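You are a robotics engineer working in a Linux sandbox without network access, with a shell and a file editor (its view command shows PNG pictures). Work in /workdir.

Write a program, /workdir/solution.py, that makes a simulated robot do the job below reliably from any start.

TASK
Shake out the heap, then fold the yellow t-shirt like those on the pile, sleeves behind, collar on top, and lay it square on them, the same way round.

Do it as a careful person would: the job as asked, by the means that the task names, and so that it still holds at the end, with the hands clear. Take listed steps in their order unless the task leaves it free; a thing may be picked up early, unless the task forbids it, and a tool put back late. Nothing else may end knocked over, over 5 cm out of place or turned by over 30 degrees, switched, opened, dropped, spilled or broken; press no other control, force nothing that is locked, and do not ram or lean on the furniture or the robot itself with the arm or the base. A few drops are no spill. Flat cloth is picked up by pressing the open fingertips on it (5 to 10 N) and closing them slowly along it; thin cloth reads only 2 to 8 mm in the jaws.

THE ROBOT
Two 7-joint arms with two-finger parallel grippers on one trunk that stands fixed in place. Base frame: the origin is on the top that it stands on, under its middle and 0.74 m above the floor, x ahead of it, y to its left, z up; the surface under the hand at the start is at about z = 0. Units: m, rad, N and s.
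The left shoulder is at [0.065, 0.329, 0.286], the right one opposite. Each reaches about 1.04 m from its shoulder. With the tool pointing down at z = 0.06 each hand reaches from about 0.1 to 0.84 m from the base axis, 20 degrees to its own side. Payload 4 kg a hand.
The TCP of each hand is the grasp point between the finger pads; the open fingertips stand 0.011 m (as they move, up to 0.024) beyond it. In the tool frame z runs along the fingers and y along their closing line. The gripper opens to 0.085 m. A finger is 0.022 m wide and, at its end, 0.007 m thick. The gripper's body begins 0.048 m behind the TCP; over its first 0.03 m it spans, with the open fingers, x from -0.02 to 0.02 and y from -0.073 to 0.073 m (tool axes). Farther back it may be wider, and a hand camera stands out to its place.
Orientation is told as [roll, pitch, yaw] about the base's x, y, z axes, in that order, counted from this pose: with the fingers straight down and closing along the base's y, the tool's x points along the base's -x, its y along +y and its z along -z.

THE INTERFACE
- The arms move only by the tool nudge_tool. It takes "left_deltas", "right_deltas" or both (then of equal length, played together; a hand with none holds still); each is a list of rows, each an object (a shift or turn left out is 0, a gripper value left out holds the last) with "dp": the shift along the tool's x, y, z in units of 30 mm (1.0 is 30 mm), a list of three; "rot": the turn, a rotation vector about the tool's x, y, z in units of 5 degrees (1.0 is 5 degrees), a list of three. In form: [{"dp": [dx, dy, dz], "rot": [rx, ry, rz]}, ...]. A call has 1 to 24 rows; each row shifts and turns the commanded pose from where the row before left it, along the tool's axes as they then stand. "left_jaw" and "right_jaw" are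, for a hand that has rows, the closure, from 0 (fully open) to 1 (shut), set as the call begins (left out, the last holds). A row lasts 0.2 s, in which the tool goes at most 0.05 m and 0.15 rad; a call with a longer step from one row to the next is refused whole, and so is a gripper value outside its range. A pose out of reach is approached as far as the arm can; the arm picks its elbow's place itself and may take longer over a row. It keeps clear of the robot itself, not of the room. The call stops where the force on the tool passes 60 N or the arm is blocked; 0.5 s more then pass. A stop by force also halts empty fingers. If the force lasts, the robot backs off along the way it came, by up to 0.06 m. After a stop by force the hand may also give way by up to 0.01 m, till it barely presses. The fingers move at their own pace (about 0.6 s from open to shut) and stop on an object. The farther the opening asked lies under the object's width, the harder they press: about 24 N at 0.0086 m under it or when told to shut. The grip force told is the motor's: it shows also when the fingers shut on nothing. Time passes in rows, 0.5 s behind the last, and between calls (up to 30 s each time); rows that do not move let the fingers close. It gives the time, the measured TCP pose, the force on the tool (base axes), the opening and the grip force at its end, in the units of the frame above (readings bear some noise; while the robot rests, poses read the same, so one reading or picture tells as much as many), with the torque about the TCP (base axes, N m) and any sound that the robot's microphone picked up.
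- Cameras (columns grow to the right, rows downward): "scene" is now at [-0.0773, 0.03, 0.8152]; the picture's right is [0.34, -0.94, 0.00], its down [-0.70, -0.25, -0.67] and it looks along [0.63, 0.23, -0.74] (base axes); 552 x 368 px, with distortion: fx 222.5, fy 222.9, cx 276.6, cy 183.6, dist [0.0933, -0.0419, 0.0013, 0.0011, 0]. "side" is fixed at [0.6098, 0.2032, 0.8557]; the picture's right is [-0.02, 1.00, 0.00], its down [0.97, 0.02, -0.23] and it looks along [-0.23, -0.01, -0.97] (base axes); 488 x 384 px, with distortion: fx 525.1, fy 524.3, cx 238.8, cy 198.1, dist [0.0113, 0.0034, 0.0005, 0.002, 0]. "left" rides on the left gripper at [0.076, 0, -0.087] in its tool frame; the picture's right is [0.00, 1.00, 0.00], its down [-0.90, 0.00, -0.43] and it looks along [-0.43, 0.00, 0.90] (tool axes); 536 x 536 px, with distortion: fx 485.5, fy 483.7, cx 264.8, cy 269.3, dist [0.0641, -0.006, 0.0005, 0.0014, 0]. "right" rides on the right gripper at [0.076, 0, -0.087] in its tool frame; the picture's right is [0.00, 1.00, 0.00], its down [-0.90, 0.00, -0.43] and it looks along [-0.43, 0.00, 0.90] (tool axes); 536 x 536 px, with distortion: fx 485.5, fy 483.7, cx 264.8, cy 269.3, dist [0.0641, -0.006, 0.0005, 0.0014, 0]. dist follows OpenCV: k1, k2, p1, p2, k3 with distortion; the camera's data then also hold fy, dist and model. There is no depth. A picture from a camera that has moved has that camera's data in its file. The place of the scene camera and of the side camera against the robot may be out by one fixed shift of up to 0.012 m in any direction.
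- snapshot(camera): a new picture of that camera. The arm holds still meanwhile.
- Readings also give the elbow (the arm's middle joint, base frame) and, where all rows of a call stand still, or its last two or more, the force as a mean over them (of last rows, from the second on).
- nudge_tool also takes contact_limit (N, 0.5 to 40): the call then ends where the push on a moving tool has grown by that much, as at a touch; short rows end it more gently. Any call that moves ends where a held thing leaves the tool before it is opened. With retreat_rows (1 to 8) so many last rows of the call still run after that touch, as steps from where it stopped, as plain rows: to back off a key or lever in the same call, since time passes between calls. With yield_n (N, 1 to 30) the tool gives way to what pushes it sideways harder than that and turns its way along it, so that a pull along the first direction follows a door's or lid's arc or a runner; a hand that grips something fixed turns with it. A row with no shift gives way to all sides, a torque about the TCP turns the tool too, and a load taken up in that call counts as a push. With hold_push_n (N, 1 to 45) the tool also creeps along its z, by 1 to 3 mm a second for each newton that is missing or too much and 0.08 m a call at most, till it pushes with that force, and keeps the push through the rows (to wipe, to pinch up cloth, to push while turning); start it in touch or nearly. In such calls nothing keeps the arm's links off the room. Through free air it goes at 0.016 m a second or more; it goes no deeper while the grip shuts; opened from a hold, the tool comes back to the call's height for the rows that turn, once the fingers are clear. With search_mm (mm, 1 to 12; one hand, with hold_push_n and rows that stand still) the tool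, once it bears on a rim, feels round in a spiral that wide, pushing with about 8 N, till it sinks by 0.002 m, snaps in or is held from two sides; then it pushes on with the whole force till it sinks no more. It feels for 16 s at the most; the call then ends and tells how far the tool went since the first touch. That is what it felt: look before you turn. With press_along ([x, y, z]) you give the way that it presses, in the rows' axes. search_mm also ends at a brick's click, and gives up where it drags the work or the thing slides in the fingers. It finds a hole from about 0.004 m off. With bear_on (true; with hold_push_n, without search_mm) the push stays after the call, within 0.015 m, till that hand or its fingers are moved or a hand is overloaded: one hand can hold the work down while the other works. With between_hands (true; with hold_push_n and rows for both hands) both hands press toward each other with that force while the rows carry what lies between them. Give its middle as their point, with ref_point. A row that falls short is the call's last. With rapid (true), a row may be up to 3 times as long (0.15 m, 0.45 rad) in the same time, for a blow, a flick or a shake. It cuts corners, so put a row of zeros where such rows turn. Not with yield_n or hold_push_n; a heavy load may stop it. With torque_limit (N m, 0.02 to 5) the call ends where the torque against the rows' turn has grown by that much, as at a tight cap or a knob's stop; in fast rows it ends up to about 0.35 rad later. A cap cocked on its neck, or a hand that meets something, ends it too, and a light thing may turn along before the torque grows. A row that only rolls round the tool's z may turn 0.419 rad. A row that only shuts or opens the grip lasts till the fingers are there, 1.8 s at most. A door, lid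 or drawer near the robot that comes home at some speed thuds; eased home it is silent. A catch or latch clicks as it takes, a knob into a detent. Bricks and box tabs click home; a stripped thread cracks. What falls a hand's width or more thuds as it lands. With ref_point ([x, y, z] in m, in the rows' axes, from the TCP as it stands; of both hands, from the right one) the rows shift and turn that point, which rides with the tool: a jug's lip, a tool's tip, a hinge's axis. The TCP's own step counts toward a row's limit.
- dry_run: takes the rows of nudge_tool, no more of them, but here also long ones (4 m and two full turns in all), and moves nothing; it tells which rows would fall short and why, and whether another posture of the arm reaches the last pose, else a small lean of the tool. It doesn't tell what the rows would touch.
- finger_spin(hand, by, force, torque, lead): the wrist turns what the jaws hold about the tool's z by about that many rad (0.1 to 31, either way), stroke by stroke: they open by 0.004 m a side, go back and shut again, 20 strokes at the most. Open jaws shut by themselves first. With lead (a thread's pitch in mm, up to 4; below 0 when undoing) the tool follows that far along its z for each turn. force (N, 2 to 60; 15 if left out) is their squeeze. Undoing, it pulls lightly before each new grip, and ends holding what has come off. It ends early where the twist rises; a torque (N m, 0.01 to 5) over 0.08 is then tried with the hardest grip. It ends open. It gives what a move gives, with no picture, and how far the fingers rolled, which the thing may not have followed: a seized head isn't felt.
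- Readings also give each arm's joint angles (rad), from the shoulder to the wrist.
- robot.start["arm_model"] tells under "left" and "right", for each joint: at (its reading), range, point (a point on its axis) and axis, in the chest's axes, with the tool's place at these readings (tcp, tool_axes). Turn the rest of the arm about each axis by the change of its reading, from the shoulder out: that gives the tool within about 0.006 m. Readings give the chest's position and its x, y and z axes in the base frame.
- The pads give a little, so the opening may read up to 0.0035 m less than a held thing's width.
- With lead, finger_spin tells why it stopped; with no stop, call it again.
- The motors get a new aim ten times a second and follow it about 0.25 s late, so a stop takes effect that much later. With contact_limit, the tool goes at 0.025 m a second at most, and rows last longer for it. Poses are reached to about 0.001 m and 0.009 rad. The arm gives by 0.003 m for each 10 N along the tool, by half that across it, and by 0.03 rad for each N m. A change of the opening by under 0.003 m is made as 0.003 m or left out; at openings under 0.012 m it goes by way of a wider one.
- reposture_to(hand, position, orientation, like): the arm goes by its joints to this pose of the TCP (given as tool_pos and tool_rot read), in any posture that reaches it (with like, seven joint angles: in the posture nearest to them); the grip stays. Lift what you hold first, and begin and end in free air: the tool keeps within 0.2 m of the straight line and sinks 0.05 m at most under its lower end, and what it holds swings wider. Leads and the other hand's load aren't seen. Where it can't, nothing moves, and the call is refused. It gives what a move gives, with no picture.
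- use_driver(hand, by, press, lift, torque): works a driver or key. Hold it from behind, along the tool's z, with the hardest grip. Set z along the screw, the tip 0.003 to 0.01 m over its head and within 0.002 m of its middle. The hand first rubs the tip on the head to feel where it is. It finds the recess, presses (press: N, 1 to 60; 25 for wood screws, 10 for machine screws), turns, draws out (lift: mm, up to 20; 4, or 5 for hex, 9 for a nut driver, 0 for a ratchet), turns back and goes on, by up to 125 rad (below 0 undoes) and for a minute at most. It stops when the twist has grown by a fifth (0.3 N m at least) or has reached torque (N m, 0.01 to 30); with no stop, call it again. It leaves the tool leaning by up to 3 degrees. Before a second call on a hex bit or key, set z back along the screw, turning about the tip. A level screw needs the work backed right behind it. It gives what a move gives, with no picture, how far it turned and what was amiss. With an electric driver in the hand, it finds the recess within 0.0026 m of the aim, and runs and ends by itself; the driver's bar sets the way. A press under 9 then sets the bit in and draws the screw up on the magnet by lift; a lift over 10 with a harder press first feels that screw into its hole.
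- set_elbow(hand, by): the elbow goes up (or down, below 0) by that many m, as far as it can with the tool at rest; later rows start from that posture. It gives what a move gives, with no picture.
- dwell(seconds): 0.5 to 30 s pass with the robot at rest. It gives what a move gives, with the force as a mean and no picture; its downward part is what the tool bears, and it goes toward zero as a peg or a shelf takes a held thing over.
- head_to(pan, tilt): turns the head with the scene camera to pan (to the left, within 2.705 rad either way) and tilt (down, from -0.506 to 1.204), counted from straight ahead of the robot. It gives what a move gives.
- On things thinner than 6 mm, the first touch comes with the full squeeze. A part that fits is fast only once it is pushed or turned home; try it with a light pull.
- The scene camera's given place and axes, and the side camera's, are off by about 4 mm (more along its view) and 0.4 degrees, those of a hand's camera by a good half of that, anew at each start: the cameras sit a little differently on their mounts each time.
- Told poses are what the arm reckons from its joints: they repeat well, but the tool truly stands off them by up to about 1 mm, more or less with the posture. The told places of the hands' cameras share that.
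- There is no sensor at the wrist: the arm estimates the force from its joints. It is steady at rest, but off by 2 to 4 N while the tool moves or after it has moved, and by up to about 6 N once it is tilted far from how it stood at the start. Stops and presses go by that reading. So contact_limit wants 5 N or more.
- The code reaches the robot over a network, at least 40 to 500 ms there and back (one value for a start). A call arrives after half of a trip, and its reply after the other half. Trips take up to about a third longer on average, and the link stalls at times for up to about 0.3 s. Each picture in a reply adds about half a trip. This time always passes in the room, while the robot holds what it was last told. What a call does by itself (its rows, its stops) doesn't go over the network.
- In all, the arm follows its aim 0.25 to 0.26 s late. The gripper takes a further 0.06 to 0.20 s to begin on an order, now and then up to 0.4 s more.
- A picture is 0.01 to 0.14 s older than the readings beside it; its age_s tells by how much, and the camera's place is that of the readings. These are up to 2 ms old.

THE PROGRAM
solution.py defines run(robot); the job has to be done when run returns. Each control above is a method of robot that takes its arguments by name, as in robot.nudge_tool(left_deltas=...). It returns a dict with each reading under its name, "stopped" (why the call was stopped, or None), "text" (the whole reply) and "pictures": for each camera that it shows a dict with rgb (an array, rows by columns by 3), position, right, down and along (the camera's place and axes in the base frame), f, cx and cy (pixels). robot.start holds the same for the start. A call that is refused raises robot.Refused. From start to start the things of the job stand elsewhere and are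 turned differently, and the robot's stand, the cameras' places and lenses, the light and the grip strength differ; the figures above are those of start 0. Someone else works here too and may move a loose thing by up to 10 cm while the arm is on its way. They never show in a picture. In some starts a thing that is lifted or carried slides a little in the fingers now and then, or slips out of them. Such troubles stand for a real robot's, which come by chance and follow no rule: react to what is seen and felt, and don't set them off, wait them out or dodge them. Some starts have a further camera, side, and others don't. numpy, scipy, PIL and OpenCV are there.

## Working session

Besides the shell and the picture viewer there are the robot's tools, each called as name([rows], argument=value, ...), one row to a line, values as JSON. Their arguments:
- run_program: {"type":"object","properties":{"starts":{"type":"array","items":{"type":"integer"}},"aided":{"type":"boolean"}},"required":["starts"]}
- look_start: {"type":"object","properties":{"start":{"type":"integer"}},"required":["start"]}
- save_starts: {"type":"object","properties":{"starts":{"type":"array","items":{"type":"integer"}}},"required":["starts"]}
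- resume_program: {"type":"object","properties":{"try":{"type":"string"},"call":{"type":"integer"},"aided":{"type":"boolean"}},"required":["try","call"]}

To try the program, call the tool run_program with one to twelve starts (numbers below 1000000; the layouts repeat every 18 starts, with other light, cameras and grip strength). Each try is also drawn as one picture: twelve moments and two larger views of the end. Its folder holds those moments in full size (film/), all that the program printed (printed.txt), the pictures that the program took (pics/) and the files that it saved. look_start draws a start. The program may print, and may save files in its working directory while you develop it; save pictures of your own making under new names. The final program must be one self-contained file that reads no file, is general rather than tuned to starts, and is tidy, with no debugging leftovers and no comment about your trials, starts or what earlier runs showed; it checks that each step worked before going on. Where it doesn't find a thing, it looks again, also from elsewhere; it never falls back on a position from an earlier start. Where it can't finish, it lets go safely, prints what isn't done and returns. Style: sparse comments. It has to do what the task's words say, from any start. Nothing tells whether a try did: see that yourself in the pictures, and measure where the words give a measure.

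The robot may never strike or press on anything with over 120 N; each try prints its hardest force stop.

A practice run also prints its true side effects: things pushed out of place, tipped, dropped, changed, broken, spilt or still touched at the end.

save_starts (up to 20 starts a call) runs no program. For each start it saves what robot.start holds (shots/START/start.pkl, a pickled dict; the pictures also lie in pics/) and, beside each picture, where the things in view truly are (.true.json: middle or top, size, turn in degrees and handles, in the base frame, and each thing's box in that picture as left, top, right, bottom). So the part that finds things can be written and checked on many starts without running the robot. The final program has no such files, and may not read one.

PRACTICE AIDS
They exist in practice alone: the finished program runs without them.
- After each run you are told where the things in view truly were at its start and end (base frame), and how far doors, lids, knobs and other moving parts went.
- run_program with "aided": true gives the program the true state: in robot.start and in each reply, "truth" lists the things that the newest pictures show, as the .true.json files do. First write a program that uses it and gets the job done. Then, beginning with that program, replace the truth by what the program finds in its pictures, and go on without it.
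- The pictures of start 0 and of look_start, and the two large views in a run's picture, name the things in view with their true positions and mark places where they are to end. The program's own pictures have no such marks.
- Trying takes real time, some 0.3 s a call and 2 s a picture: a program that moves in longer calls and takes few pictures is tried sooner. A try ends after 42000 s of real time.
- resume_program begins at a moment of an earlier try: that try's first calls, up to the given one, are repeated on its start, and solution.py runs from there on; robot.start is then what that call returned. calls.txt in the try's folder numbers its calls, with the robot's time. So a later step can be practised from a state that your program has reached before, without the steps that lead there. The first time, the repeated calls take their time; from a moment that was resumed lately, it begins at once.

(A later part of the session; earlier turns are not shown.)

```bash
cd /workdir/dev; cat src/1_arm.py src/2_see.py
```

```text
"""Shake out the yellow t-shirt, fold it, and lay it on the pile.

The heap is lifted by two far corners and laid out, lifted again by its hem and laid flat on its
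front. Both sides are folded in, the collar end is folded over, and the packet is carried to the pile.
"""
import contextlib
import math

import cv2
import numpy as np
from scipy.ndimage import map_coordinates
from scipy.optimize import least_squares
from scipy.spatial.transform import Rotation

HANDS = ('left', 'right')
SIDE = {'left': 1.0, 'right': -1.0}
SHOULDER = {h: np.array([0.06, 0.33 * SIDE[h], 0.286]) for h in HANDS}
UPPER, FORE, HAND = 0.421, 0.314, 0.309
TIP = 0.0237                      # TCP to fingertips at small openings
FULL = 0.085
CAMERA = np.array([0.076, 0.0, -0.087])
DOWN = np.diag([-1.0, 1.0, -1.0])
UP = np.array([0.0, 0.0, 1.0])
norm = np.linalg.norm


class Trouble(Exception):
    """A step went wrong in a way that a fresh look may mend."""


class Missed(Trouble):
    """The cloth lies much as it did, and the step can be tried again."""


class Slipped(Trouble):
    """A hand has lost the cloth."""


class OutOfReach(Trouble):
    """An arm can't get to its pose by this way."""


def vec(*a):
    return np.array(a, float)


def unit(v):
    return v / np.maximum(norm(v, axis=-1, keepdims=True), 1e-9)


def heading(a):
    return np.stack([np.cos(a), np.sin(a)], -1)


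def bearing(v):
    return np.arctan2(v[..., 1], v[..., 0])


def perp(v):
    return np.stack([-v[..., 1], v[..., 0]], -1)


def wrap(a):
    return (a + math.pi) % (2 * math.pi) - math.pi


def swing(old, new):
    """The turn between two lines from the right hand to the left that doesn't cross the arms."""
    return wrap(bearing(new) - math.pi / 2) - wrap(bearing(old) - math.pi / 2)


def over(v):
    return np.maximum(v, 0)


# A pose is [x, y, z, yaw, lean x, lean y]; the lean is the way the fingers point, in rad off the vertical.

def tilt(lean):
    v = np.stack([lean[..., 1], -lean[..., 0], 0 * lean[..., 0]], -1)
    return Rotation.from_rotvec(v.reshape(-1, 3)).as_matrix().reshape(v.shape + (3,))


def axes(q):
    c, s = np.cos(q[..., 3]), np.sin(q[..., 3])
    o = 0 * c
    return tilt(q[..., 4:]) @ np.stack([-c, -s, o, -s, c, o, o, o, o - 1], -1).reshape(c.shape + (3, 3))


def to_pose(h, p, R, roll=0.0):
    """The pose at p with axes R whose yaw puts the last joint nearest to roll."""
    lean = unit(R[..., :2, 2]) * np.arccos(np.clip(-R[..., 2:, 2], -1, 1))
    yaw = bearing(-(np.swapaxes(tilt(lean), -1, -2) @ R)[..., 0])
    q = np.concatenate([p, yaw[..., None], lean], -1)
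    q[..., 3] += 2 * math.pi * SIDE[h] * np.round((roll_joint(h, q) - roll) / (2 * math.pi))
    return q


def shifted(q, dz=0.0, dxy=(0.0, 0.0)):
    return q + vec(dxy[0], dxy[1], dz, 0, 0, 0)


def fingertips(q):
    return q[:3] + TIP * axes(q)[:, 2]


def azimuth(h, q):
    d = q[..., :2] - HAND * np.sin(q[..., 4:]) - SHOULDER[h][:2]
    return np.arctan2(d[..., 1], np.maximum(d[..., 0], 0.02))


def roll_joint(h, q):
    return math.pi - SIDE[h] * (q[..., 3] - azimuth(h, q))


def posture(h, q, R):
    """Elbow, wrist, shoulder-to-wrist distance and wrist bend, with the elbow up."""
    wrist = q[..., :3] - HAND * R[..., 2]
    span = norm(wrist - SHOULDER[h], axis=-1, keepdims=True)
    e = (wrist - SHOULDER[h]) / span
    c = np.minimum(span, UPPER + FORE - 1e-3)
    a = np.clip((UPPER ** 2 - FORE ** 2 + c * c) / (2 * c), -UPPER, UPPER)
    elbow = SHOULDER[h] + a * e + np.sqrt(UPPER ** 2 - a * a) * unit(UP - e * e[..., 2:])
    return elbow, wrist, span[..., 0], np.arccos(np.clip((unit(wrist - elbow) * R[..., 2]).sum(-1), -1, 1))


HAND_BALLS = np.array([[0, 0, 0, .022], [0, .035, -.05, .03], [0, -.035, -.05, .03], [.072, .03, -.105, .028],
                       [.072, -.03, -.105, .028], [0, 0, -.1, .048], [0, 0, -.16, .048], [0, 0, -.23, .05]])
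RADII = np.r_[HAND_BALLS[:, 3], np.full(7, 0.055)]
POSTS = np.array([[0, 0, .04], [0, 0, .12], [-.01, 0, .2], [-.04, 0, .3], [-.06, 0, .45], [-.08, 0, .6], [-.06, 0, .78]]
                 + [[.06, y, z] for y in (-.33, .33) for z in (.04, .12, .2, .286)])


def balls(h, q, R=None):
    R = axes(q) if R is None else R
    elbow, wrist, _, _ = posture(h, q, R)
    links = [wrist + (elbow - wrist) * t for t in (0, .25, .5, .75, 1)]
    links += [elbow + (SHOULDER[h] - elbow) * t for t in (.25, .5)]
    return np.concatenate([q[..., None, :3] + HAND_BALLS[:, :3] @ np.swapaxes(R, -1, -2), np.stack(links, -2)], -2)


def gaps(a, b):
    """Distances between two sets of points, along their last two axes."""
    square = (a * a).sum(-1)[..., :, None] + (b * b).sum(-1)[..., None, :] - 2 * a @ np.swapaxes(b, -1, -2)
    return np.sqrt(over(square))


def clearance(left, right):
    return (gaps(balls('left', left), balls('right', right)) - RADII[:, None] - RADII).min((-1, -2))


def strain(h, q):
    """Zero for an easy pose; it grows near the arm's limits, an upright upper arm and the robot's posts."""
    R = axes(q)
    elbow, wrist, span, bend = posture(h, q, R)
    radius = norm(wrist[..., :2] - SHOULDER[h][:2], axis=-1)
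    ahead = ((elbow - SHOULDER[h])[..., :2] * unit((wrist - SHOULDER[h])[..., :2])).sum(-1)
    room = (gaps(balls(h, q, R), POSTS) - RADII[:, None] - 0.05).min((-1, -2))
    return ((over(span - 0.70) / 0.02) ** 2 + (over(0.275 - span) / 0.015) ** 2 + (over(bend - 1.65) / 0.2) ** 2
            + (over(np.abs(roll_joint(h, q)) - 2.4) / 0.4) ** 2 + (over(0.04 - room) / 0.015) ** 2
            + (over(0.24 - radius) / 0.12) ** 2 + (over(0.08 - ahead) / 0.12) ** 2)


def poses_at(point, yaws, leans, gap=0.0):
    """Poses with the fingertips over the point and their lowest corner at its height."""
    q = np.zeros((len(leans), 6))
    q[:, :3], q[:, 3], q[:, 4:] = point, yaws, leans
    R = axes(q)
    q[:, :3] -= TIP * R[:, :, 2]
    q[:, 2] += 0.011 * np.abs(R[:, 2, 0]) + (gap / 2 + 0.007) * np.abs(R[:, 2, 1])
    return q


LEANS = np.array([(a, b) for a in np.arange(-8, 9) * 0.12 for b in np.arange(-8, 9) * 0.12 if a * a + b * b < 1])


def carry_options(h, point, yaw, lean=(0.0, 0.0), before=None):
    q = poses_at(point, yaw, LEANS + lean)
    cost = strain(h, q) + 3 * (LEANS ** 2).sum(1) + 20 * over(norm(q[:, 4:], axis=1) - (1.2 if point[2] > 0.12 else 0.9))
    if before is not None:
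        cost += ((q[:, 4:] - before[4:]) ** 2).sum(1)
    return q, cost


def slide(yaw, inward, gap):
    """How far a hand slides inward before it shuts, so that its inner finger doesn't drag the shirt outward."""
    closing = perp(heading(yaw))
    share = (closing * inward).sum(-1, keepdims=True)
    return closing * share * np.abs(share) * gap / 2


def pinch_options(h, xy, inward, slack, later=(), scoop=0.0, gap=0.0):
    """Pinches that close on xy along the inward way, give or take slack, with the outer finger a little lower.

    later lists the places that the hand will go to, each with the turn it will have made by then.
    """
    base = bearing(inward) - math.pi / 2
    base += round((SIDE[h] * math.pi - base) / math.pi) * math.pi
    half, off, lean = [a.ravel() for a in np.meshgrid([-1, 0, 1], np.linspace(-slack, slack, 7), np.arange(-7, 8) * 0.09)]
    yaws = base + half * math.pi + off
    leans = lean[:, None] * heading(yaws) + (scoop * np.cos(off))[:, None] * heading(bearing(inward) + off)
    q = poses_at(vec(*xy, 0), yaws, leans, gap)
    q[:, :2] -= slide(yaws, inward, gap)
    roll = roll_joint(h, q)
    cost = strain(h, q) + 5 * lean ** 2 + off ** 2 + 0.01 * roll ** 2 + (over(np.abs(roll + 2 * SIDE[h] * off) - 2.4) / 0.4) ** 2
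    for place, turn in later:
        moved = q * vec(0, 0, 0, 1, 0, 0) + vec(*place, 0, turn, 0, 0)
        cost += (over(np.abs(roll_joint(h, moved)) - 2.4) / 0.4) ** 2
    return q, cost


def look_options(h, target, height, aside):
    """Poses whose camera looks down at the target, preferably from the hand's own side."""
    dx, dy, rise, turn = [a.ravel() for a in np.meshgrid(np.arange(-5, 4) * 0.07, np.arange(-7, 8) * 0.05,
                                                         [0.0, -0.08], [-0.6, 0.0, 0.6])]
    offset = np.stack([dx, dy, height + rise], 1)
    along = -unit(offset)
    outward = np.c_[heading(bearing(target - SHOULDER[h][:2]) + turn), 0 * turn]
    upward = unit(outward - (outward * along).sum(1, keepdims=True) * along)
    x, z = unit(0.903 * upward - 0.43 * along), unit(0.903 * along + 0.43 * upward)
    R = np.stack([x, np.cross(z, x), z], -1)
    q = to_pose(h, vec(*target, 0) + offset - R @ CAMERA, R)
    return q, strain(h, q) + 20 * (dx ** 2 + (dy - aside * SIDE[h]) ** 2) - 8 * rise + 0.3 * turn ** 2


def choose(options, room=0.03, keep=40, lifts=(0.0,)):
    """The cheapest pose of each hand such that the arms keep clear of each other at all lifts, and the cost."""
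    order = {h: np.argsort(cost)[:keep] for h, (_, cost) in options.items()}
    best = {h: options[h][0][order[h][0]] for h in options}
    if len(options) < 2 or all(clearance(*(shifted(best[h], dz) for h in HANDS)) > room for dz in lifts):
        return best, sum(cost.min() for _, cost in options.values())
    (ql, cl), (qr, cr) = [(options[h][0][order[h]], options[h][1][order[h]]) for h in HANDS]
    apart = np.inf
    for dz in lifts:
        a, b = balls('left', shifted(ql, dz)), balls('right', shifted(qr, dz))
        between = gaps(a.reshape(-1, 3), b.reshape(-1, 3)).reshape(len(a), -1, len(b), len(RADII))
        apart = np.minimum(apart, (between - RADII[:, None, None] - RADII).min((1, 3)))
    total = cl[:, None] + cr + (over(room - apart) / 0.012) ** 2
    i, j = np.unravel_index(total.argmin(), total.shape)
    if apart[i, j] < room / 2 and keep < 160:
        return choose(options, room, 160, lifts)
    return {'left': ql[i], 'right': qr[j]}, total[i, j]


def parked(h):
    return vec(0.38, 0.5 * SIDE[h], 0.3, SIDE[h] * (math.pi + 0.4), 0, 0)


class Arms:
    """Both arms, moved through lists of stages; a stage maps each moving hand to a pose."""

    def __init__(self, robot):
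        self.robot, self.last, self.aim = robot, {}, {}
        self.settle(robot.start)

    def pose(self, h):
        R = Rotation.from_euler('xyz', self.last[h + '_tool_rot']).as_matrix() @ DOWN
        return to_pose(h, vec(*self.last[h + '_tool_pos']), R, self.last[h + '_joint angles'][6])

    def settle(self, readings):
        """Takes the aims afresh from readings made at rest."""
        self.last = {**self.last, **readings}
        self.aim = {h: self.pose(h) for h in HANDS}

    def opening(self, h):
        return self.last[h + '_grip_width']

    def rows(self, stages, step, turn):
        now, rows = {h: self.aim[h] for h in stages[0]}, []
        for stage, size in zip(stages, np.broadcast_to(step, len(stages))):
            change = {h: stage[h] - now[h] for h in now}
            n = max(1, *(math.ceil(max(norm(d[:3]) / size, norm(d[3:]) / turn) - 1e-6) for d in change.values()))
            rows += [{h: now[h] + change[h] * (i + 1) / n for h in now} for i in range(n)]
            now = stage
        return rows

    def call(self, rows, jaws=None, **options):
        """One nudge; tells whether it ran to its end."""
        for h in rows[0]:
            q = np.array([self.aim[h]] + [row[h] for row in rows])
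            R = axes(q)
            back = np.swapaxes(R[:-1], 1, 2)
            shifts = (back @ np.diff(q[:, :3], axis=0)[..., None])[..., 0] / 0.03
            turns = Rotation.from_matrix(back @ R[1:]).as_rotvec() / math.radians(5)
            options[h + '_deltas'] = [{'dp': s.tolist(), 'rot': t.tolist()} for s, t in zip(shifts, turns)]
            if jaws and h in jaws:
                options[h + '_jaw'] = 1 - jaws[h] / FULL
        self.last = self.robot.nudge_tool(**options)
        whole = not self.last['stopped'] and 'out of reach' not in self.last['text']
        for h in rows[0]:
            self.aim[h] = rows[-1][h].copy() if whole else self.pose(h)
            if whole and 'hold_push_n' in options:
                self.aim[h][:3] = self.pose(h)[:3] + 0.0003 * options['hold_push_n'] * axes(self.aim[h])[:, 2]
        return whole

    def move(self, stages, step=0.045, jaws=None, rapid=False, holding=False):
        """Plays the stages, passing by rows that are out of reach."""
        turn, options = (0.35, {'rapid': True}) if rapid else (0.135, {})
        rows, misses = self.rows(stages, step, turn), 0
        while rows:
            part = rows[:math.ceil(len(rows) / math.ceil(len(rows) / 24))]
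            if self.call(part, jaws, **options):
                rows = rows[len(part):]
                continue
            stopped = self.last['stopped'] or ''
            if stopped and 'left the tool' not in stopped:
                raise Trouble(stopped)
            if stopped and holding:
                raise Slipped('the shirt slipped out of a hand')
            misses += 1
            at = int(np.argmin([sum(norm((row[h] - self.aim[h]) * vec(1, 1, 1, .2, .2, .2)) for h in row) for row in part]))
            rest = rows[at + misses:]
            if not rest and max(norm(rows[-1][h][:3] - self.aim[h][:3]) for h in rows[-1]) < 0.015:
                return
            if misses > 4:
                raise OutOfReach('a pose is out of reach')
            rest = rest or rows[-1:]
            rows = self.rows(rest[:1], max(np.atleast_1d(step)), turn) + rest[1:]

    def travel(self, goal, jaws=None):
        """Takes the empty hands to the goal by a way on which the arms keep clear of each other."""
        now, goal = dict(self.aim), {**self.aim, **goal}
        high = {h: shifted(now[h], over(min(goal[h][2], 0.3) - now[h][2])) for h in HANDS}
        above = {h: shifted(goal[h], over(min(now[h][2], 0.3) - goal[h][2])) for h in HANDS}
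        ways = [[goal], [high, above, goal]]
        for a, b in (HANDS, HANDS[::-1]):
            ways += [[{a: goal[a], b: now[b]}, goal], [{a: now[a], b: parked(b)}, {a: goal[a], b: parked(b)}, goal]]
        ways.append([{h: parked(h) for h in HANDS}, goal])
        least = min(0.04, clearance(now['left'], now['right']), clearance(goal['left'], goal['right']))

        def cost(way):
            rows = self.rows(way, 0.03, 0.15)
            q = {h: np.array([row[h] for row in rows]) for h in HANDS}
            tight = over(least - 0.003 - clearance(q['left'], q['right']).min())
            return len(rows) * 0.02 + (tight / 0.005) ** 2 + sum(strain(h, q[h]).max() for h in HANDS)

        try:
            self.move(min(ways, key=cost), 0.09, jaws, rapid=True)
        except OutOfReach:
            for h in HANDS:
                self.reposture(h, parked(h))
            self.move([goal], 0.09, jaws, rapid=True)

    def reposture(self, h, q):
        """Goes to the pose by the joints, in the plain elbow-up posture that the reach model assumes."""
        R = axes(q)
        elbow, wrist, _, bend = posture(h, q, R)
        upper = unit(elbow - SHOULDER[h])
        like = [-SIDE[h] * azimuth(h, q), math.acos(upper[2]), 0, math.acos(upper @ unit(wrist - elbow)), 0, bend, roll_joint(h, q)]
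        try:
            self.last = self.robot.reposture_to(hand=h, position=q[:3].tolist(), like=[float(a) for a in like],
                                                orientation=Rotation.from_matrix(R @ DOWN).as_euler('xyz').tolist())
        except self.robot.Refused:
            return
        self.aim[h] = self.pose(h)

    def wound_up(self, limit):
        return [h for h in HANDS if abs(self.last[h + '_joint angles'][2]) > limit]

    def unwind(self, limit):
        for h in self.wound_up(limit):
            self.reposture(h, self.aim[h])

    def raise_elbows(self):
        """Lifts an elbow that has swung in toward the other arm or the trunk."""
        for h in HANDS:
            elbow, wrist, _, _ = posture(h, self.aim[h], axes(self.aim[h]))
            if SIDE[h] * (elbow - self.last[h + '_elbow'])[:2] @ perp(unit((wrist - SHOULDER[h])[:2])) > 0.045:
                self.last = self.robot.set_elbow(hand=h, by=0.3)


# Pictures are resampled onto a level plane, as maps whose rows run along x and whose columns run along y.

CELL = 0.002
CORNER = vec(-0.1, -0.7)
GRID = CORNER + CELL * np.stack(np.meshgrid(np.arange(560), np.arange(760), indexing='ij'), -1)


def project(picture, points):
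    d = points - np.asarray(picture['position'])
    depth = d @ np.asarray(picture['along'])
    x, y = (d @ np.asarray(picture[k]) / np.maximum(depth, 1e-3) for k in ('right', 'down'))
    k1, k2, p1, p2, k3 = picture.get('dist', [0] * 5)
    r2 = np.minimum(x * x + y * y, 3.0)
    scale = 1 + r2 * (k1 + r2 * (k2 + r2 * k3))
    u = picture['f'] * (x * scale + 2 * p1 * x * y + p2 * (r2 + 2 * x * x)) + picture['cx']
    v = picture.get('fy', picture['f']) * (y * scale + p1 * (r2 + 2 * y * y) + 2 * p2 * x * y) + picture['cy']
    return np.where((r2 < 2.6)[..., None], np.stack([u, v], -1), -100.0), depth


def disc(radius):
    n = 2 * int(round(radius / CELL)) + 1
    return cv2.getStructuringElement(cv2.MORPH_ELLIPSE, (n, n))


def grown(mask, radius):
    return cv2.distanceTransform((~mask).astype(np.uint8), cv2.DIST_L2, 5) * CELL <= radius


def opened(mask, radius):
    return cv2.morphologyEx(mask.astype(np.uint8), cv2.MORPH_OPEN, disc(radius)) > 0


def closed(mask, radius):
    return cv2.morphologyEx(mask.astype(np.uint8), cv2.MORPH_CLOSE, disc(radius)) > 0


def blob(mask):
    """The largest patch of the mask, with its holes filled."""
    contours, _ = cv2.findContours(mask.astype(np.uint8), cv2.RETR_EXTERNAL, cv2.CHAIN_APPROX_NONE)
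    out = np.zeros(mask.shape, np.uint8)
    if contours:
        cv2.drawContours(out, [max(contours, key=cv2.contourArea)], 0, 1, -1)
    return out > 0


def outline(mask):
    contours, _ = cv2.findContours(mask.astype(np.uint8), cv2.RETR_EXTERNAL, cv2.CHAIN_APPROX_NONE)
    return CORNER + CELL * max(contours, key=cv2.contourArea)[:, 0, ::-1]


def polygon(points):
    out = np.zeros(GRID.shape[:2], np.uint8)
    cv2.fillPoly(out, [np.int32(np.round((points - CORNER) / CELL))[:, ::-1].copy()], 1)
    return out > 0


def hull(mask):
    return polygon(cv2.convexHull(outline(mask).astype(np.float32))[:, 0])


def sample(chart, points):
    i, j = np.moveaxis(np.int32(np.round((points - CORNER) / CELL)), -1, 0)
    return chart[np.clip(i, 0, chart.shape[0] - 1), np.clip(j, 0, chart.shape[1] - 1)]


def area(mask):
    return mask.sum() * CELL ** 2


class View:
    """One picture, without the parts that the robot hides."""

    def __init__(self, camera, picture, readings):
        self.camera, self.picture, self.maps = camera, picture, {}
        rows, columns = picture['rgb'].shape[:2]
        self.clear = np.zeros((rows, columns), np.uint8)
        self.clear[2:-2, 2:-2] = 1
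        if camera in HANDS:
            v, u = np.mgrid[:rows, :columns]
            between = 0.32 if readings.get(camera + '_grip_width', FULL) > 0.08 else -1
            self.clear[(v - picture['cy'] > 0.12 * picture['f']) & (np.abs(u - picture['cx']) > between * picture['f'])] = 0
        for h in HANDS:
            tcp, elbow = vec(*readings[h + '_tool_pos']), vec(*readings[h + '_elbow'])
            R = Rotation.from_euler('xyz', readings[h + '_tool_rot']).as_matrix() @ DOWN
            wrist = tcp - HAND * R[:, 2]
            parts = [(SHOULDER[h] * vec(1, 1, 0), SHOULDER[h], 0.06), (SHOULDER[h], elbow, 0.07), (elbow, wrist, 0.06)]
            if h != camera:
                parts += [(wrist, tcp, 0.075), (tcp + R @ CAMERA, tcp + R @ CAMERA - 0.04 * R[:, 2], 0.06)]
            for a, b, radius in parts:
                for pixel, depth in zip(*project(picture, np.linspace(a, b, 16))):
                    if depth > 0.1 and pixel[0] != -100:
                        cv2.circle(self.clear, tuple(int(c) for c in pixel), int(picture['f'] * radius / depth), 0, -1)

    def on(self, z):
        """Hue, saturation and value on the plane at height z, and where they are seen."""
        if z not in self.maps:
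            pixels = project(self.picture, np.dstack([GRID, np.full(GRID.shape[:2], z)]))[0].astype(np.float32)
            rgb = cv2.GaussianBlur(np.ascontiguousarray(self.picture['rgb']), (0, 0), 0.7)
            rgb = cv2.remap(rgb, pixels, None, cv2.INTER_LINEAR).astype(np.float32) / 255
            seen = cv2.remap(self.clear, pixels, None, cv2.INTER_NEAREST) > 0
            self.maps = {z: (*cv2.split(cv2.cvtColor(rgb, cv2.COLOR_RGB2HSV)), seen)}
        return self.maps[z]


def green(hue, sat, val):
    return (hue > 72) & (hue < 178) & (sat > 0.06) & (val > 0.08)


def blue(hue, sat, val):
    return (hue > 190) & (hue < 232) & (sat > 0.25) & (val > 0.1)


def red(hue, sat, val):
    return ((hue < 17) | (hue > 345)) & (sat > 0.5) & (val > 0.35)


def yellow(hue, sat, val):
    """Cloth is told from wood and floor by comparison with the picture's strongest yellow."""
    sure = (hue > 34) & (hue < 60) & (sat > 0.56) & (val > 0.3)
    usual, full = (np.median(hue[sure]), np.percentile(sat[sure], 65)) if sure.sum() > 500 else (45, 0.78)
    return (hue > usual - 12) & (hue < usual + 16) & (sat > 0.76 * full) & (val > 0.1)


def vote(views, colour, z):
    """The share of the views that see the colour at each place, and where any sees; hand cameras come first."""
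    count, total = np.zeros((2,) + GRID.shape[:2], np.float32)
    for view in views:
        *hsv, seen = view.on(z)
        weight = seen * (1.0 if view.camera in HANDS else 0.01)
        count += weight * colour(*hsv)
        total += weight
    return count / np.maximum(total, 1e-6), total > 0


def find_table(views):
    """Where the table's top is."""
    bare = opened(vote(views, green, 0.0)[0] > 0.4, 0.008)
    if area(bare) < 0.1:
        raise Trouble('the table is not in sight')
    return hull(closed(bare, 0.02))


class Cloth:
    """The yellow shirt's shape as seen from above."""

    def __init__(self, views, within, z=0.003):
        share, seen = vote(views, yellow, z)
        mask = opened(cv2.GaussianBlur(share * within, (0, 0), 1.0) > 0.55, 0.002)
        if area(blob(mask)) < 0.012:
            raise Trouble('the yellow t-shirt is not in sight')
        motif = opened(vote(views, red, z)[0] > 0.4, 0.004) & hull(blob(mask))
        self.mask = blob(closed(mask | grown(motif, 0.008), 0.004) if motif.any() else mask)
        self.area = area(self.mask)
        self.motif = area(motif & self.mask)
        self.outline = outline(self.mask)
        self.middle = GRID[self.mask].mean(0)
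        self.whole = area(grown(self.mask, 0.006) & ~seen) < 0.0004

    def covers(self, points):
        return sample(self.mask, points)

    def edge(self, start, way, length):
        """The last point of the cloth on a ray, or None."""
        points = start + np.arange(0, length, 0.001)[:, None] * way
        inside = np.flatnonzero(self.covers(points))
        return points[inside[-1]] if len(inside) else None

    def tip(self, near, way, radius):
        """The point of the outline about a place that lies farthest along a way."""
        points = self.outline[norm(self.outline - near, axis=1) < radius]
        return points[np.argmax(points @ way)] if len(points) else near


def box(points, way):
    """Middle, length along the way and width of the points' bounding box."""
    along, across = points @ way, points @ perp(way)
    middle = (along.max() + along.min()) / 2 * way + (across.max() + across.min()) / 2 * perp(way)
    return middle, np.ptp(along), np.ptp(across)


def long_axis(points):
    angles = np.arange(0, math.pi, 0.005)
    a, b = np.ptp(points @ heading(angles).T, axis=0), np.ptp(points @ perp(heading(angles)).T, axis=0)
    return heading(angles[np.argmin(np.where(a >= b, a * b, np.inf))])


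class Pile:
    """The top shirt of the pile: its height, middle, size and the way that its collar points."""

    def __init__(self, views, top=None):
        if top is None:
            heights = np.arange(0.02, 0.091, 0.01)
            blur = [self.blur(views, z) for z in heights]
            i = int(np.clip(np.argmin(blur), 1, len(heights) - 2))
            bend = blur[i - 1] + blur[i + 1] - 2 * blur[i]
            top = heights[i] + 0.005 * np.clip((blur[i - 1] - blur[i + 1]) / max(bend, 1e-9), -1, 1) + 0.008
        self.top = top
        self.mask = blob(opened(vote(views, blue, top - 0.008)[0] > 0.4, 0.004))
        if not 0.02 < area(self.mask) < 0.08:
            raise Trouble('the pile is not in sight')
        points = outline(self.mask)
        way = long_axis(points)
        self.middle, self.length, self.width = box(points, way)
        ends = [self.notch(points, way * s) for s in (1, -1)]
        self.way = way if ends[0] > ends[1] else -way

    @staticmethod
    def blur(views, z):
        share = vote(views, blue, z)[0]
        return area((share > 0.2) & (share < 0.8) & grown(blob(share > 0.8), 0.03))

    def notch(self, points, way):
        """How far an end falls short of a straight edge; a collar has a dip and sloping shoulders."""
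        along, across = (points - self.middle) @ way, (points - self.middle) @ perp(way)
        end = (along > 0.25 * self.length) & (np.abs(across) < 0.4 * self.width)
        return self.length / 2 - along[end].mean()

    def corners(self, margin):
        a, b = self.way * (self.length / 2 + margin), perp(self.way) * (self.width / 2 + margin)
        return self.middle + np.array([a + b, a - b, -a - b, -a + b])
```

```bash
cd /workdir/dev; cat src/3_shape.py src/4_plan.py
```

```text
# The shirt's own frame: s runs from the hem to the collar, t across it.

LENGTH, HALF, SLEEVE = 0.436, 0.158, 0.21
FOLD = 0.094                      # half the packet's width
TOP_EDGE = ([0, 0.03, 0.054, 0.064, 0.137, SLEEVE], LENGTH - vec(0.015, 0.011, 0, 0.01, 0.042, 0.07))


def top_edge(t):
    return np.interp(np.abs(t), *TOP_EDGE)


class Frame:
    """Where the shirt lies: the middle of its hem, and the way from the collar to the hem."""

    def __init__(self, hem, way):
        self.hem, self.way, self.across = hem, way, perp(way)

    def at(self, s, t=0.0):
        return self.hem - np.multiply.outer(s, self.way) + np.multiply.outer(t, self.across)

    def local(self, points):
        return (self.hem - points) @ self.way, (points - self.hem) @ self.across

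    def other_end(self):
        return Frame(self.at(LENGTH), -self.way)

    def fitted(self, cloth, folded=()):
        """The frame moved so that the shirt's edges fit the cloth."""
        inner = cv2.distanceTransform(cloth.mask.astype(np.uint8), cv2.DIST_L2, 5)
        outer = cv2.distanceTransform((~cloth.mask).astype(np.uint8), cv2.DIST_L2, 5)
        distance = (outer - inner) * CELL
        edges = []
        for side in (1, -1):
            wide = FOLD - 0.015 if side in folded else 0.135
            t, s = np.arange(0.005, wide, 0.01), np.arange(0.03, 0.22, 0.01)
            edges += [np.c_[0 * t, side * t], np.c_[top_edge(t), side * t]]
            if side not in folded:
                edges.append(np.c_[s, side * (HALF + 0.03 * s)])
            elif len(folded) == 2:
                edges.append(np.c_[1.8 * s, side * FOLD + 0 * s])
        edges = np.concatenate(edges)

        def moved(x):
            way = heading(bearing(self.way) + x[2] / 0.2)
            return Frame(self.at(LENGTH / 2) + x[:2] + way * LENGTH / 2, way)

        def misfit(x):
            return map_coordinates(distance, ((moved(x).at(*edges.T) - CORNER) / CELL).T, order=1, mode='nearest')

        x = np.zeros(3)
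        for scale in (0.015, 0.004):
            x = least_squares(lambda y: misfit(y - 1), x + 1, loss='soft_l1', f_scale=scale, diff_step=1e-3).x - 1
        return moved(x)

    def side(self, cloth, side, s):
        """How far the cloth reaches to one side at each s."""
        points = [cloth.edge(self.at(a), side * self.across, 0.3) for a in np.atleast_1d(s)]
        return np.array([0.0 if p is None else side * self.local(p)[1] for p in points])

    def ends(self, cloth, t, start=-0.08):
        """The least and the greatest s of the cloth at each t."""
        s = np.arange(start, 0.55, 0.001)
        inside = [s[cloth.covers(self.at(s, a + 0 * s))] for a in np.atleast_1d(t)]
        return np.array([(a.min(), a.max()) if len(a) else (0.0, 0.0) for a in inside]).T


def corners(cloth):
    points = cv2.approxPolyDP(cloth.outline.astype(np.float32), 0.005, True)[:, 0].astype(float)
    ring = heading(np.arange(24) * math.pi / 12) * 0.025
    return points[cloth.covers(points[:, None] + ring).mean(1) < 0.45]


def find_hem(cloth, expected=None):
    """The nearly straight edge between two square corners that is most like the hem, and how like it is."""
    best, found, points = 0.0, None, corners(cloth)
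    t, s = np.linspace(-1, 1, 21), np.linspace(0.02, 0.15, 8)
    for i, a in enumerate(points):
        for b in points[:i]:
            half = norm(a - b) / 2
            if not 0.85 < half / HALF < 1.08:
                continue
            way = perp(unit(a - b))
            frame = Frame((a + b) / 2, way * np.sign(way @ (a - cloth.middle)))
            edge = max((cloth.covers(frame.at(0.016 - bow * (1 - t * t), t * (half - 0.02)))
                        & ~cloth.covers(frame.at(-0.014 - bow * (1 - t * t), t * half))).mean() - 3 * abs(bow)
                       for bow in (-0.012, 0, 0.012, 0.024))
            sides = [(cloth.covers(frame.at(s, k * (half - 0.015 - 0.1 * s)))
                      & ~cloth.covers(frame.at(s, k * (half + 0.015 + 0.15 * s)))).mean() for k in (1, -1)]
            score = edge * (0.5 + 0.25 * sum(sides)) - 0.5 * abs(half / HALF - 1)
            if expected is not None and expected.way @ frame.way > 0.9 and norm(expected.hem - frame.hem) < 0.1:
                score += 0.15
            if score > best:
                best, found = score, frame
    return found, best


def lies_flat(cloth, frame):
    """Whether the body lies spread out with both sleeves beside it."""
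    t, s = np.linspace(-0.12, 0.12, 13), np.arange(0.03, 0.21, 0.02)
    low, high = frame.ends(cloth, t)
    sides = np.array([frame.side(cloth, k, s) for k in (1, -1)])
    sleeves = [frame.side(cloth, k, np.arange(0.27, 0.38, 0.02)).max() for k in (1, -1)]
    return (np.abs(low).max() < 0.02 and np.abs(high - top_edge(t)).max() < 0.022
            and np.abs(sides - HALF - 0.03 * s).max() < 0.022 and min(sleeves) > 0.178)


def lies_folded(cloth, frame, folded):
    """Whether the shirt has its full length and straight folds on the folded sides; the hem's half may be narrower."""
    t, s = vec(-0.04, 0, 0.04), np.arange(0.04, 0.39, 0.02)
    low, high = frame.ends(cloth, t)
    wider = np.array([frame.side(cloth, k, s) for k in folded]) - FOLD
    return (np.abs(low).max() < 0.03 and np.abs(high - top_edge(t)).max() < 0.03
            and wider.max() < 0.027 and (wider > np.where(s < 0.2, -0.042, -0.03)).all())


class Packet:
    """The folded shirt: its middle, size and the way that its collar points, which is near the given one."""

    def __init__(self, cloth, way):
        ways = heading(bearing(way) + np.arange(-0.3, 0.3, 0.005))
        spans = [np.subtract(*np.percentile(cloth.outline @ w.T, [93, 7], axis=0)) for w in (ways, perp(ways))]
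        self.way = ways[np.argmin(spans[0] + 2 * spans[1])]
        self.middle, self.length, self.width = box(cloth.outline, self.way)
        self.fill = cloth.area / (self.length * self.width)
        self.frame = Frame(self.middle, self.way)
        self.face_up = cloth.motif > 0.0015

    def like(self, pile, slack):
        """Whether it is square, front up and of the pile's size, give or take slack."""
        return (self.face_up and self.fill > 0.8
                and max(abs(self.width - pile.width), abs(self.length - pile.length)) < slack)

    def beyond(self, pile):
        """How far each corner lies outside the pile's edges, along it and across it."""
        signs = np.array([(1, 1), (1, -1), (-1, -1), (-1, 1)])
        points = self.middle + (signs * (self.length, self.width) / 2) @ [self.way, perp(self.way)]
        return (points - pile.middle) @ np.array([pile.way, perp(pile.way)]).T * signs - vec(pile.length, pile.width) / 2


GRIP = 0.066                      # from the middle to each hand at the collar end
SIDE_SLACK = (1.2, 0.6)           # how far a side pinch may be turned, at the hem and at the sleeve


class Lay:
    """A way to lay the shirt: half its outline, the s of the hands, their span, its hanging length and the next pinches."""

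    def __init__(self, half, held, span, hang, pinches):
        self.outline = np.array(half + [(s, -t) for s, t in half[::-1]])
        self.held, self.span, self.hang, self.pinches = held, span, hang, pinches


AT_HEM = [((0, 0.14), (0, -0.14))]
FLAT = [(-0.005, 0.16), (0.22, 0.168), (0.27, 0.195), (0.365, 0.21), (0.44, 0.06)]
FROM_CUFFS = Lay([(-0.02, 0.17), (0.2, 0.175), (0.26, 0.18), (0.32, 0.2)], 0.31, 0.40, 0.31, AT_HEM)
FROM_COLLAR = Lay(FLAT, 0.42, 0.125, 0.42, AT_HEM)
FROM_HEM = Lay(FLAT, 0.015, 0.285, 0.425, [((0.02, 0.15), (0.35, 0.2)), ((0.02, -0.15), (0.35, -0.2)),
                                           ((0.42, GRIP), (0.42, -GRIP)), ((-0.005, GRIP), (-0.005, -GRIP))])


class Room:
    """The table's top and where other things stand on it."""

    def __init__(self, views):
        self.top = find_table(views)
        self.things = np.zeros_like(self.top)

    def update(self, views, cloth):
        bare, seen = vote(views, green, 0.0)
        shown = seen & (vote(views, yellow, 0.003)[0] < 0.2) & ~grown(cloth.mask, 0.004)
        self.things = np.where(shown, opened(self.top & shown & (bare < 0.3), 0.008), self.things)

    def weigh(self, h, options):
        """Adds to each pose's cost how near the hand comes to the table and the things on it."""
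        q, cost = options
        hand = q[:, None, :3] + HAND_BALLS[1:, :3] @ np.swapaxes(axes(q), 1, 2)
        level = 0.06 * sample(self.things, hand[..., None, :2] + heading(np.arange(6)) * 0.015).any(-1)
        return q, cost + (over(level + HAND_BALLS[1:, 3] - 0.008 - hand[..., 2]).max(1) / 0.006) ** 2

    def pinch_cost(self, points, inward, slacks):
        """How hard it is to pinch at each hand's point; arms that would cross count as hard."""
        options = {h: self.weigh(h, pinch_options(h, p, inward, slack)) for (h, p), slack in zip(points.items(), slacks)}
        paths = [np.linspace(SHOULDER[h][:2], points[h], 30) for h in HANDS]
        return choose(options, keep=25, lifts=(0.0, 0.1))[1] + 4 * (gaps(*paths).min() < 0.03)

    def share(self, points, inward):
        """The cost of taking a side at hem and sleeve, and which hand takes which."""
        return min((self.pinch_cost(dict(zip(hands, points)), inward, SIDE_SLACK), hands) for hands in (HANDS, HANDS[::-1]))

    def cost(self, frame, lay):
        """How hard the arms would find the pinches on a shirt that lies there."""
        total = 0.0
        for a, b in lay.pinches:
            points = [frame.at(*a), frame.at(*b)]
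            if a[0] == b[0]:
                total += self.pinch_cost(dict(zip(HANDS, points)), frame.way, (0.3, 0.3))
            else:
                total += self.share(points, frame.across)[0]
        return total

    def crowding(self, lay, ways):
        """For each way and each place of the hem on a 1 cm grid, how much of the shirt would lie badly."""
        cost = (4.0 * self.things + 1.5 * ~self.top + 3 * (GRID[..., 0] < 0.02)).astype(np.float32)
        for post in (*SHOULDER.values(), vec(0.02, 0, 0), vec(0.06, 0, 0)):
            cost[norm(GRID - post[:2], axis=-1) < 0.055] = 4
        cost, charts = cv2.blur(cost, (5, 5))[::5, ::5], []
        for way in ways:
            frame = Frame(vec(0.55, 0.55), way)
            kernel = np.zeros((111, 111), np.float32)
            cv2.fillPoly(kernel, [np.int32(np.round(frame.at(*lay.outline.T) / 0.01))[:, ::-1].copy()], 1)
            for point in frame.at(*np.reshape(lay.pinches, (-1, 2)).T):
                near = norm(np.moveaxis(np.indices(kernel.shape), 0, -1) * 0.01 - point, axis=-1)
                kernel += 8 * over(1 - near / 0.045)
            charts.append(cv2.filter2D(cost, -1, kernel, borderType=cv2.BORDER_REPLICATE) / 20)
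        return np.array(charts)

    def place(self, lay, like=None, mirrored=False):
        """The best frame to lay the shirt in, with the left hand at t > 0 unless mirrored."""
        half = lay.span / 2 * (-1 if mirrored else 1)
        ways, hems = heading(np.radians(np.arange(0, 360, 10))), GRID[::5, ::5]
        crowd = self.crowding(lay, ways)
        if like:
            crowd += [15 * norm(Frame(hems, w).at(0.2) - like.at(0.2), axis=-1) ** 2 + 1 - w @ like.way for w in ways]

        def reach(h, point):
            radius = norm(point - SHOULDER[h][:2], axis=-1)
            return ((over(radius - 0.66) / 0.09) ** 2 + (over(radius - 0.84) / 0.03) ** 2 + (over(0.26 - radius) / 0.05) ** 2
                    + (over(0.17 - point[..., 0]) / 0.05) ** 2)

        rough = crowd.copy()
        for chart, way in zip(rough, ways):
            frame = Frame(hems, way)
            for a, b in lay.pinches + [((lay.held, half), (lay.held, -half))]:
                straight = reach('left', frame.at(*a)) + reach('right', frame.at(*b))
                if a[0] == b[0]:
                    chart += straight + 8 * over(-0.1 - way[0] * np.sign(a[1]))
                else:
                    chart += np.minimum(straight, reach('left', frame.at(*b)) + reach('right', frame.at(*a)))
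        best, found = np.inf, None
        for _ in range(32):
            k, i, j = np.unravel_index(rough.argmin(), rough.shape)
            if rough[k, i, j] > best:
                break
            frame = Frame(hems[i, j], ways[k])
            drawn = frame.way * np.sign(LENGTH / 2 - lay.held)
            ends = {h: carry_options(h, vec(*frame.at(lay.held, SIDE[h] * half) + 0.04 * drawn, 0.03), SIDE[h] * math.pi, -0.5 * drawn)
                    for h in HANDS}
            cost = (crowd[k, i, j] + rough[k, i, j]) / 2 + self.cost(frame, lay)
            cost += choose({h: self.weigh(h, ends[h]) for h in HANDS})[1]
            if cost < best:
                best, found = cost, frame
            rough[k, max(i - 2, 0):i + 3, max(j - 2, 0):j + 3] = np.inf
        return found
```

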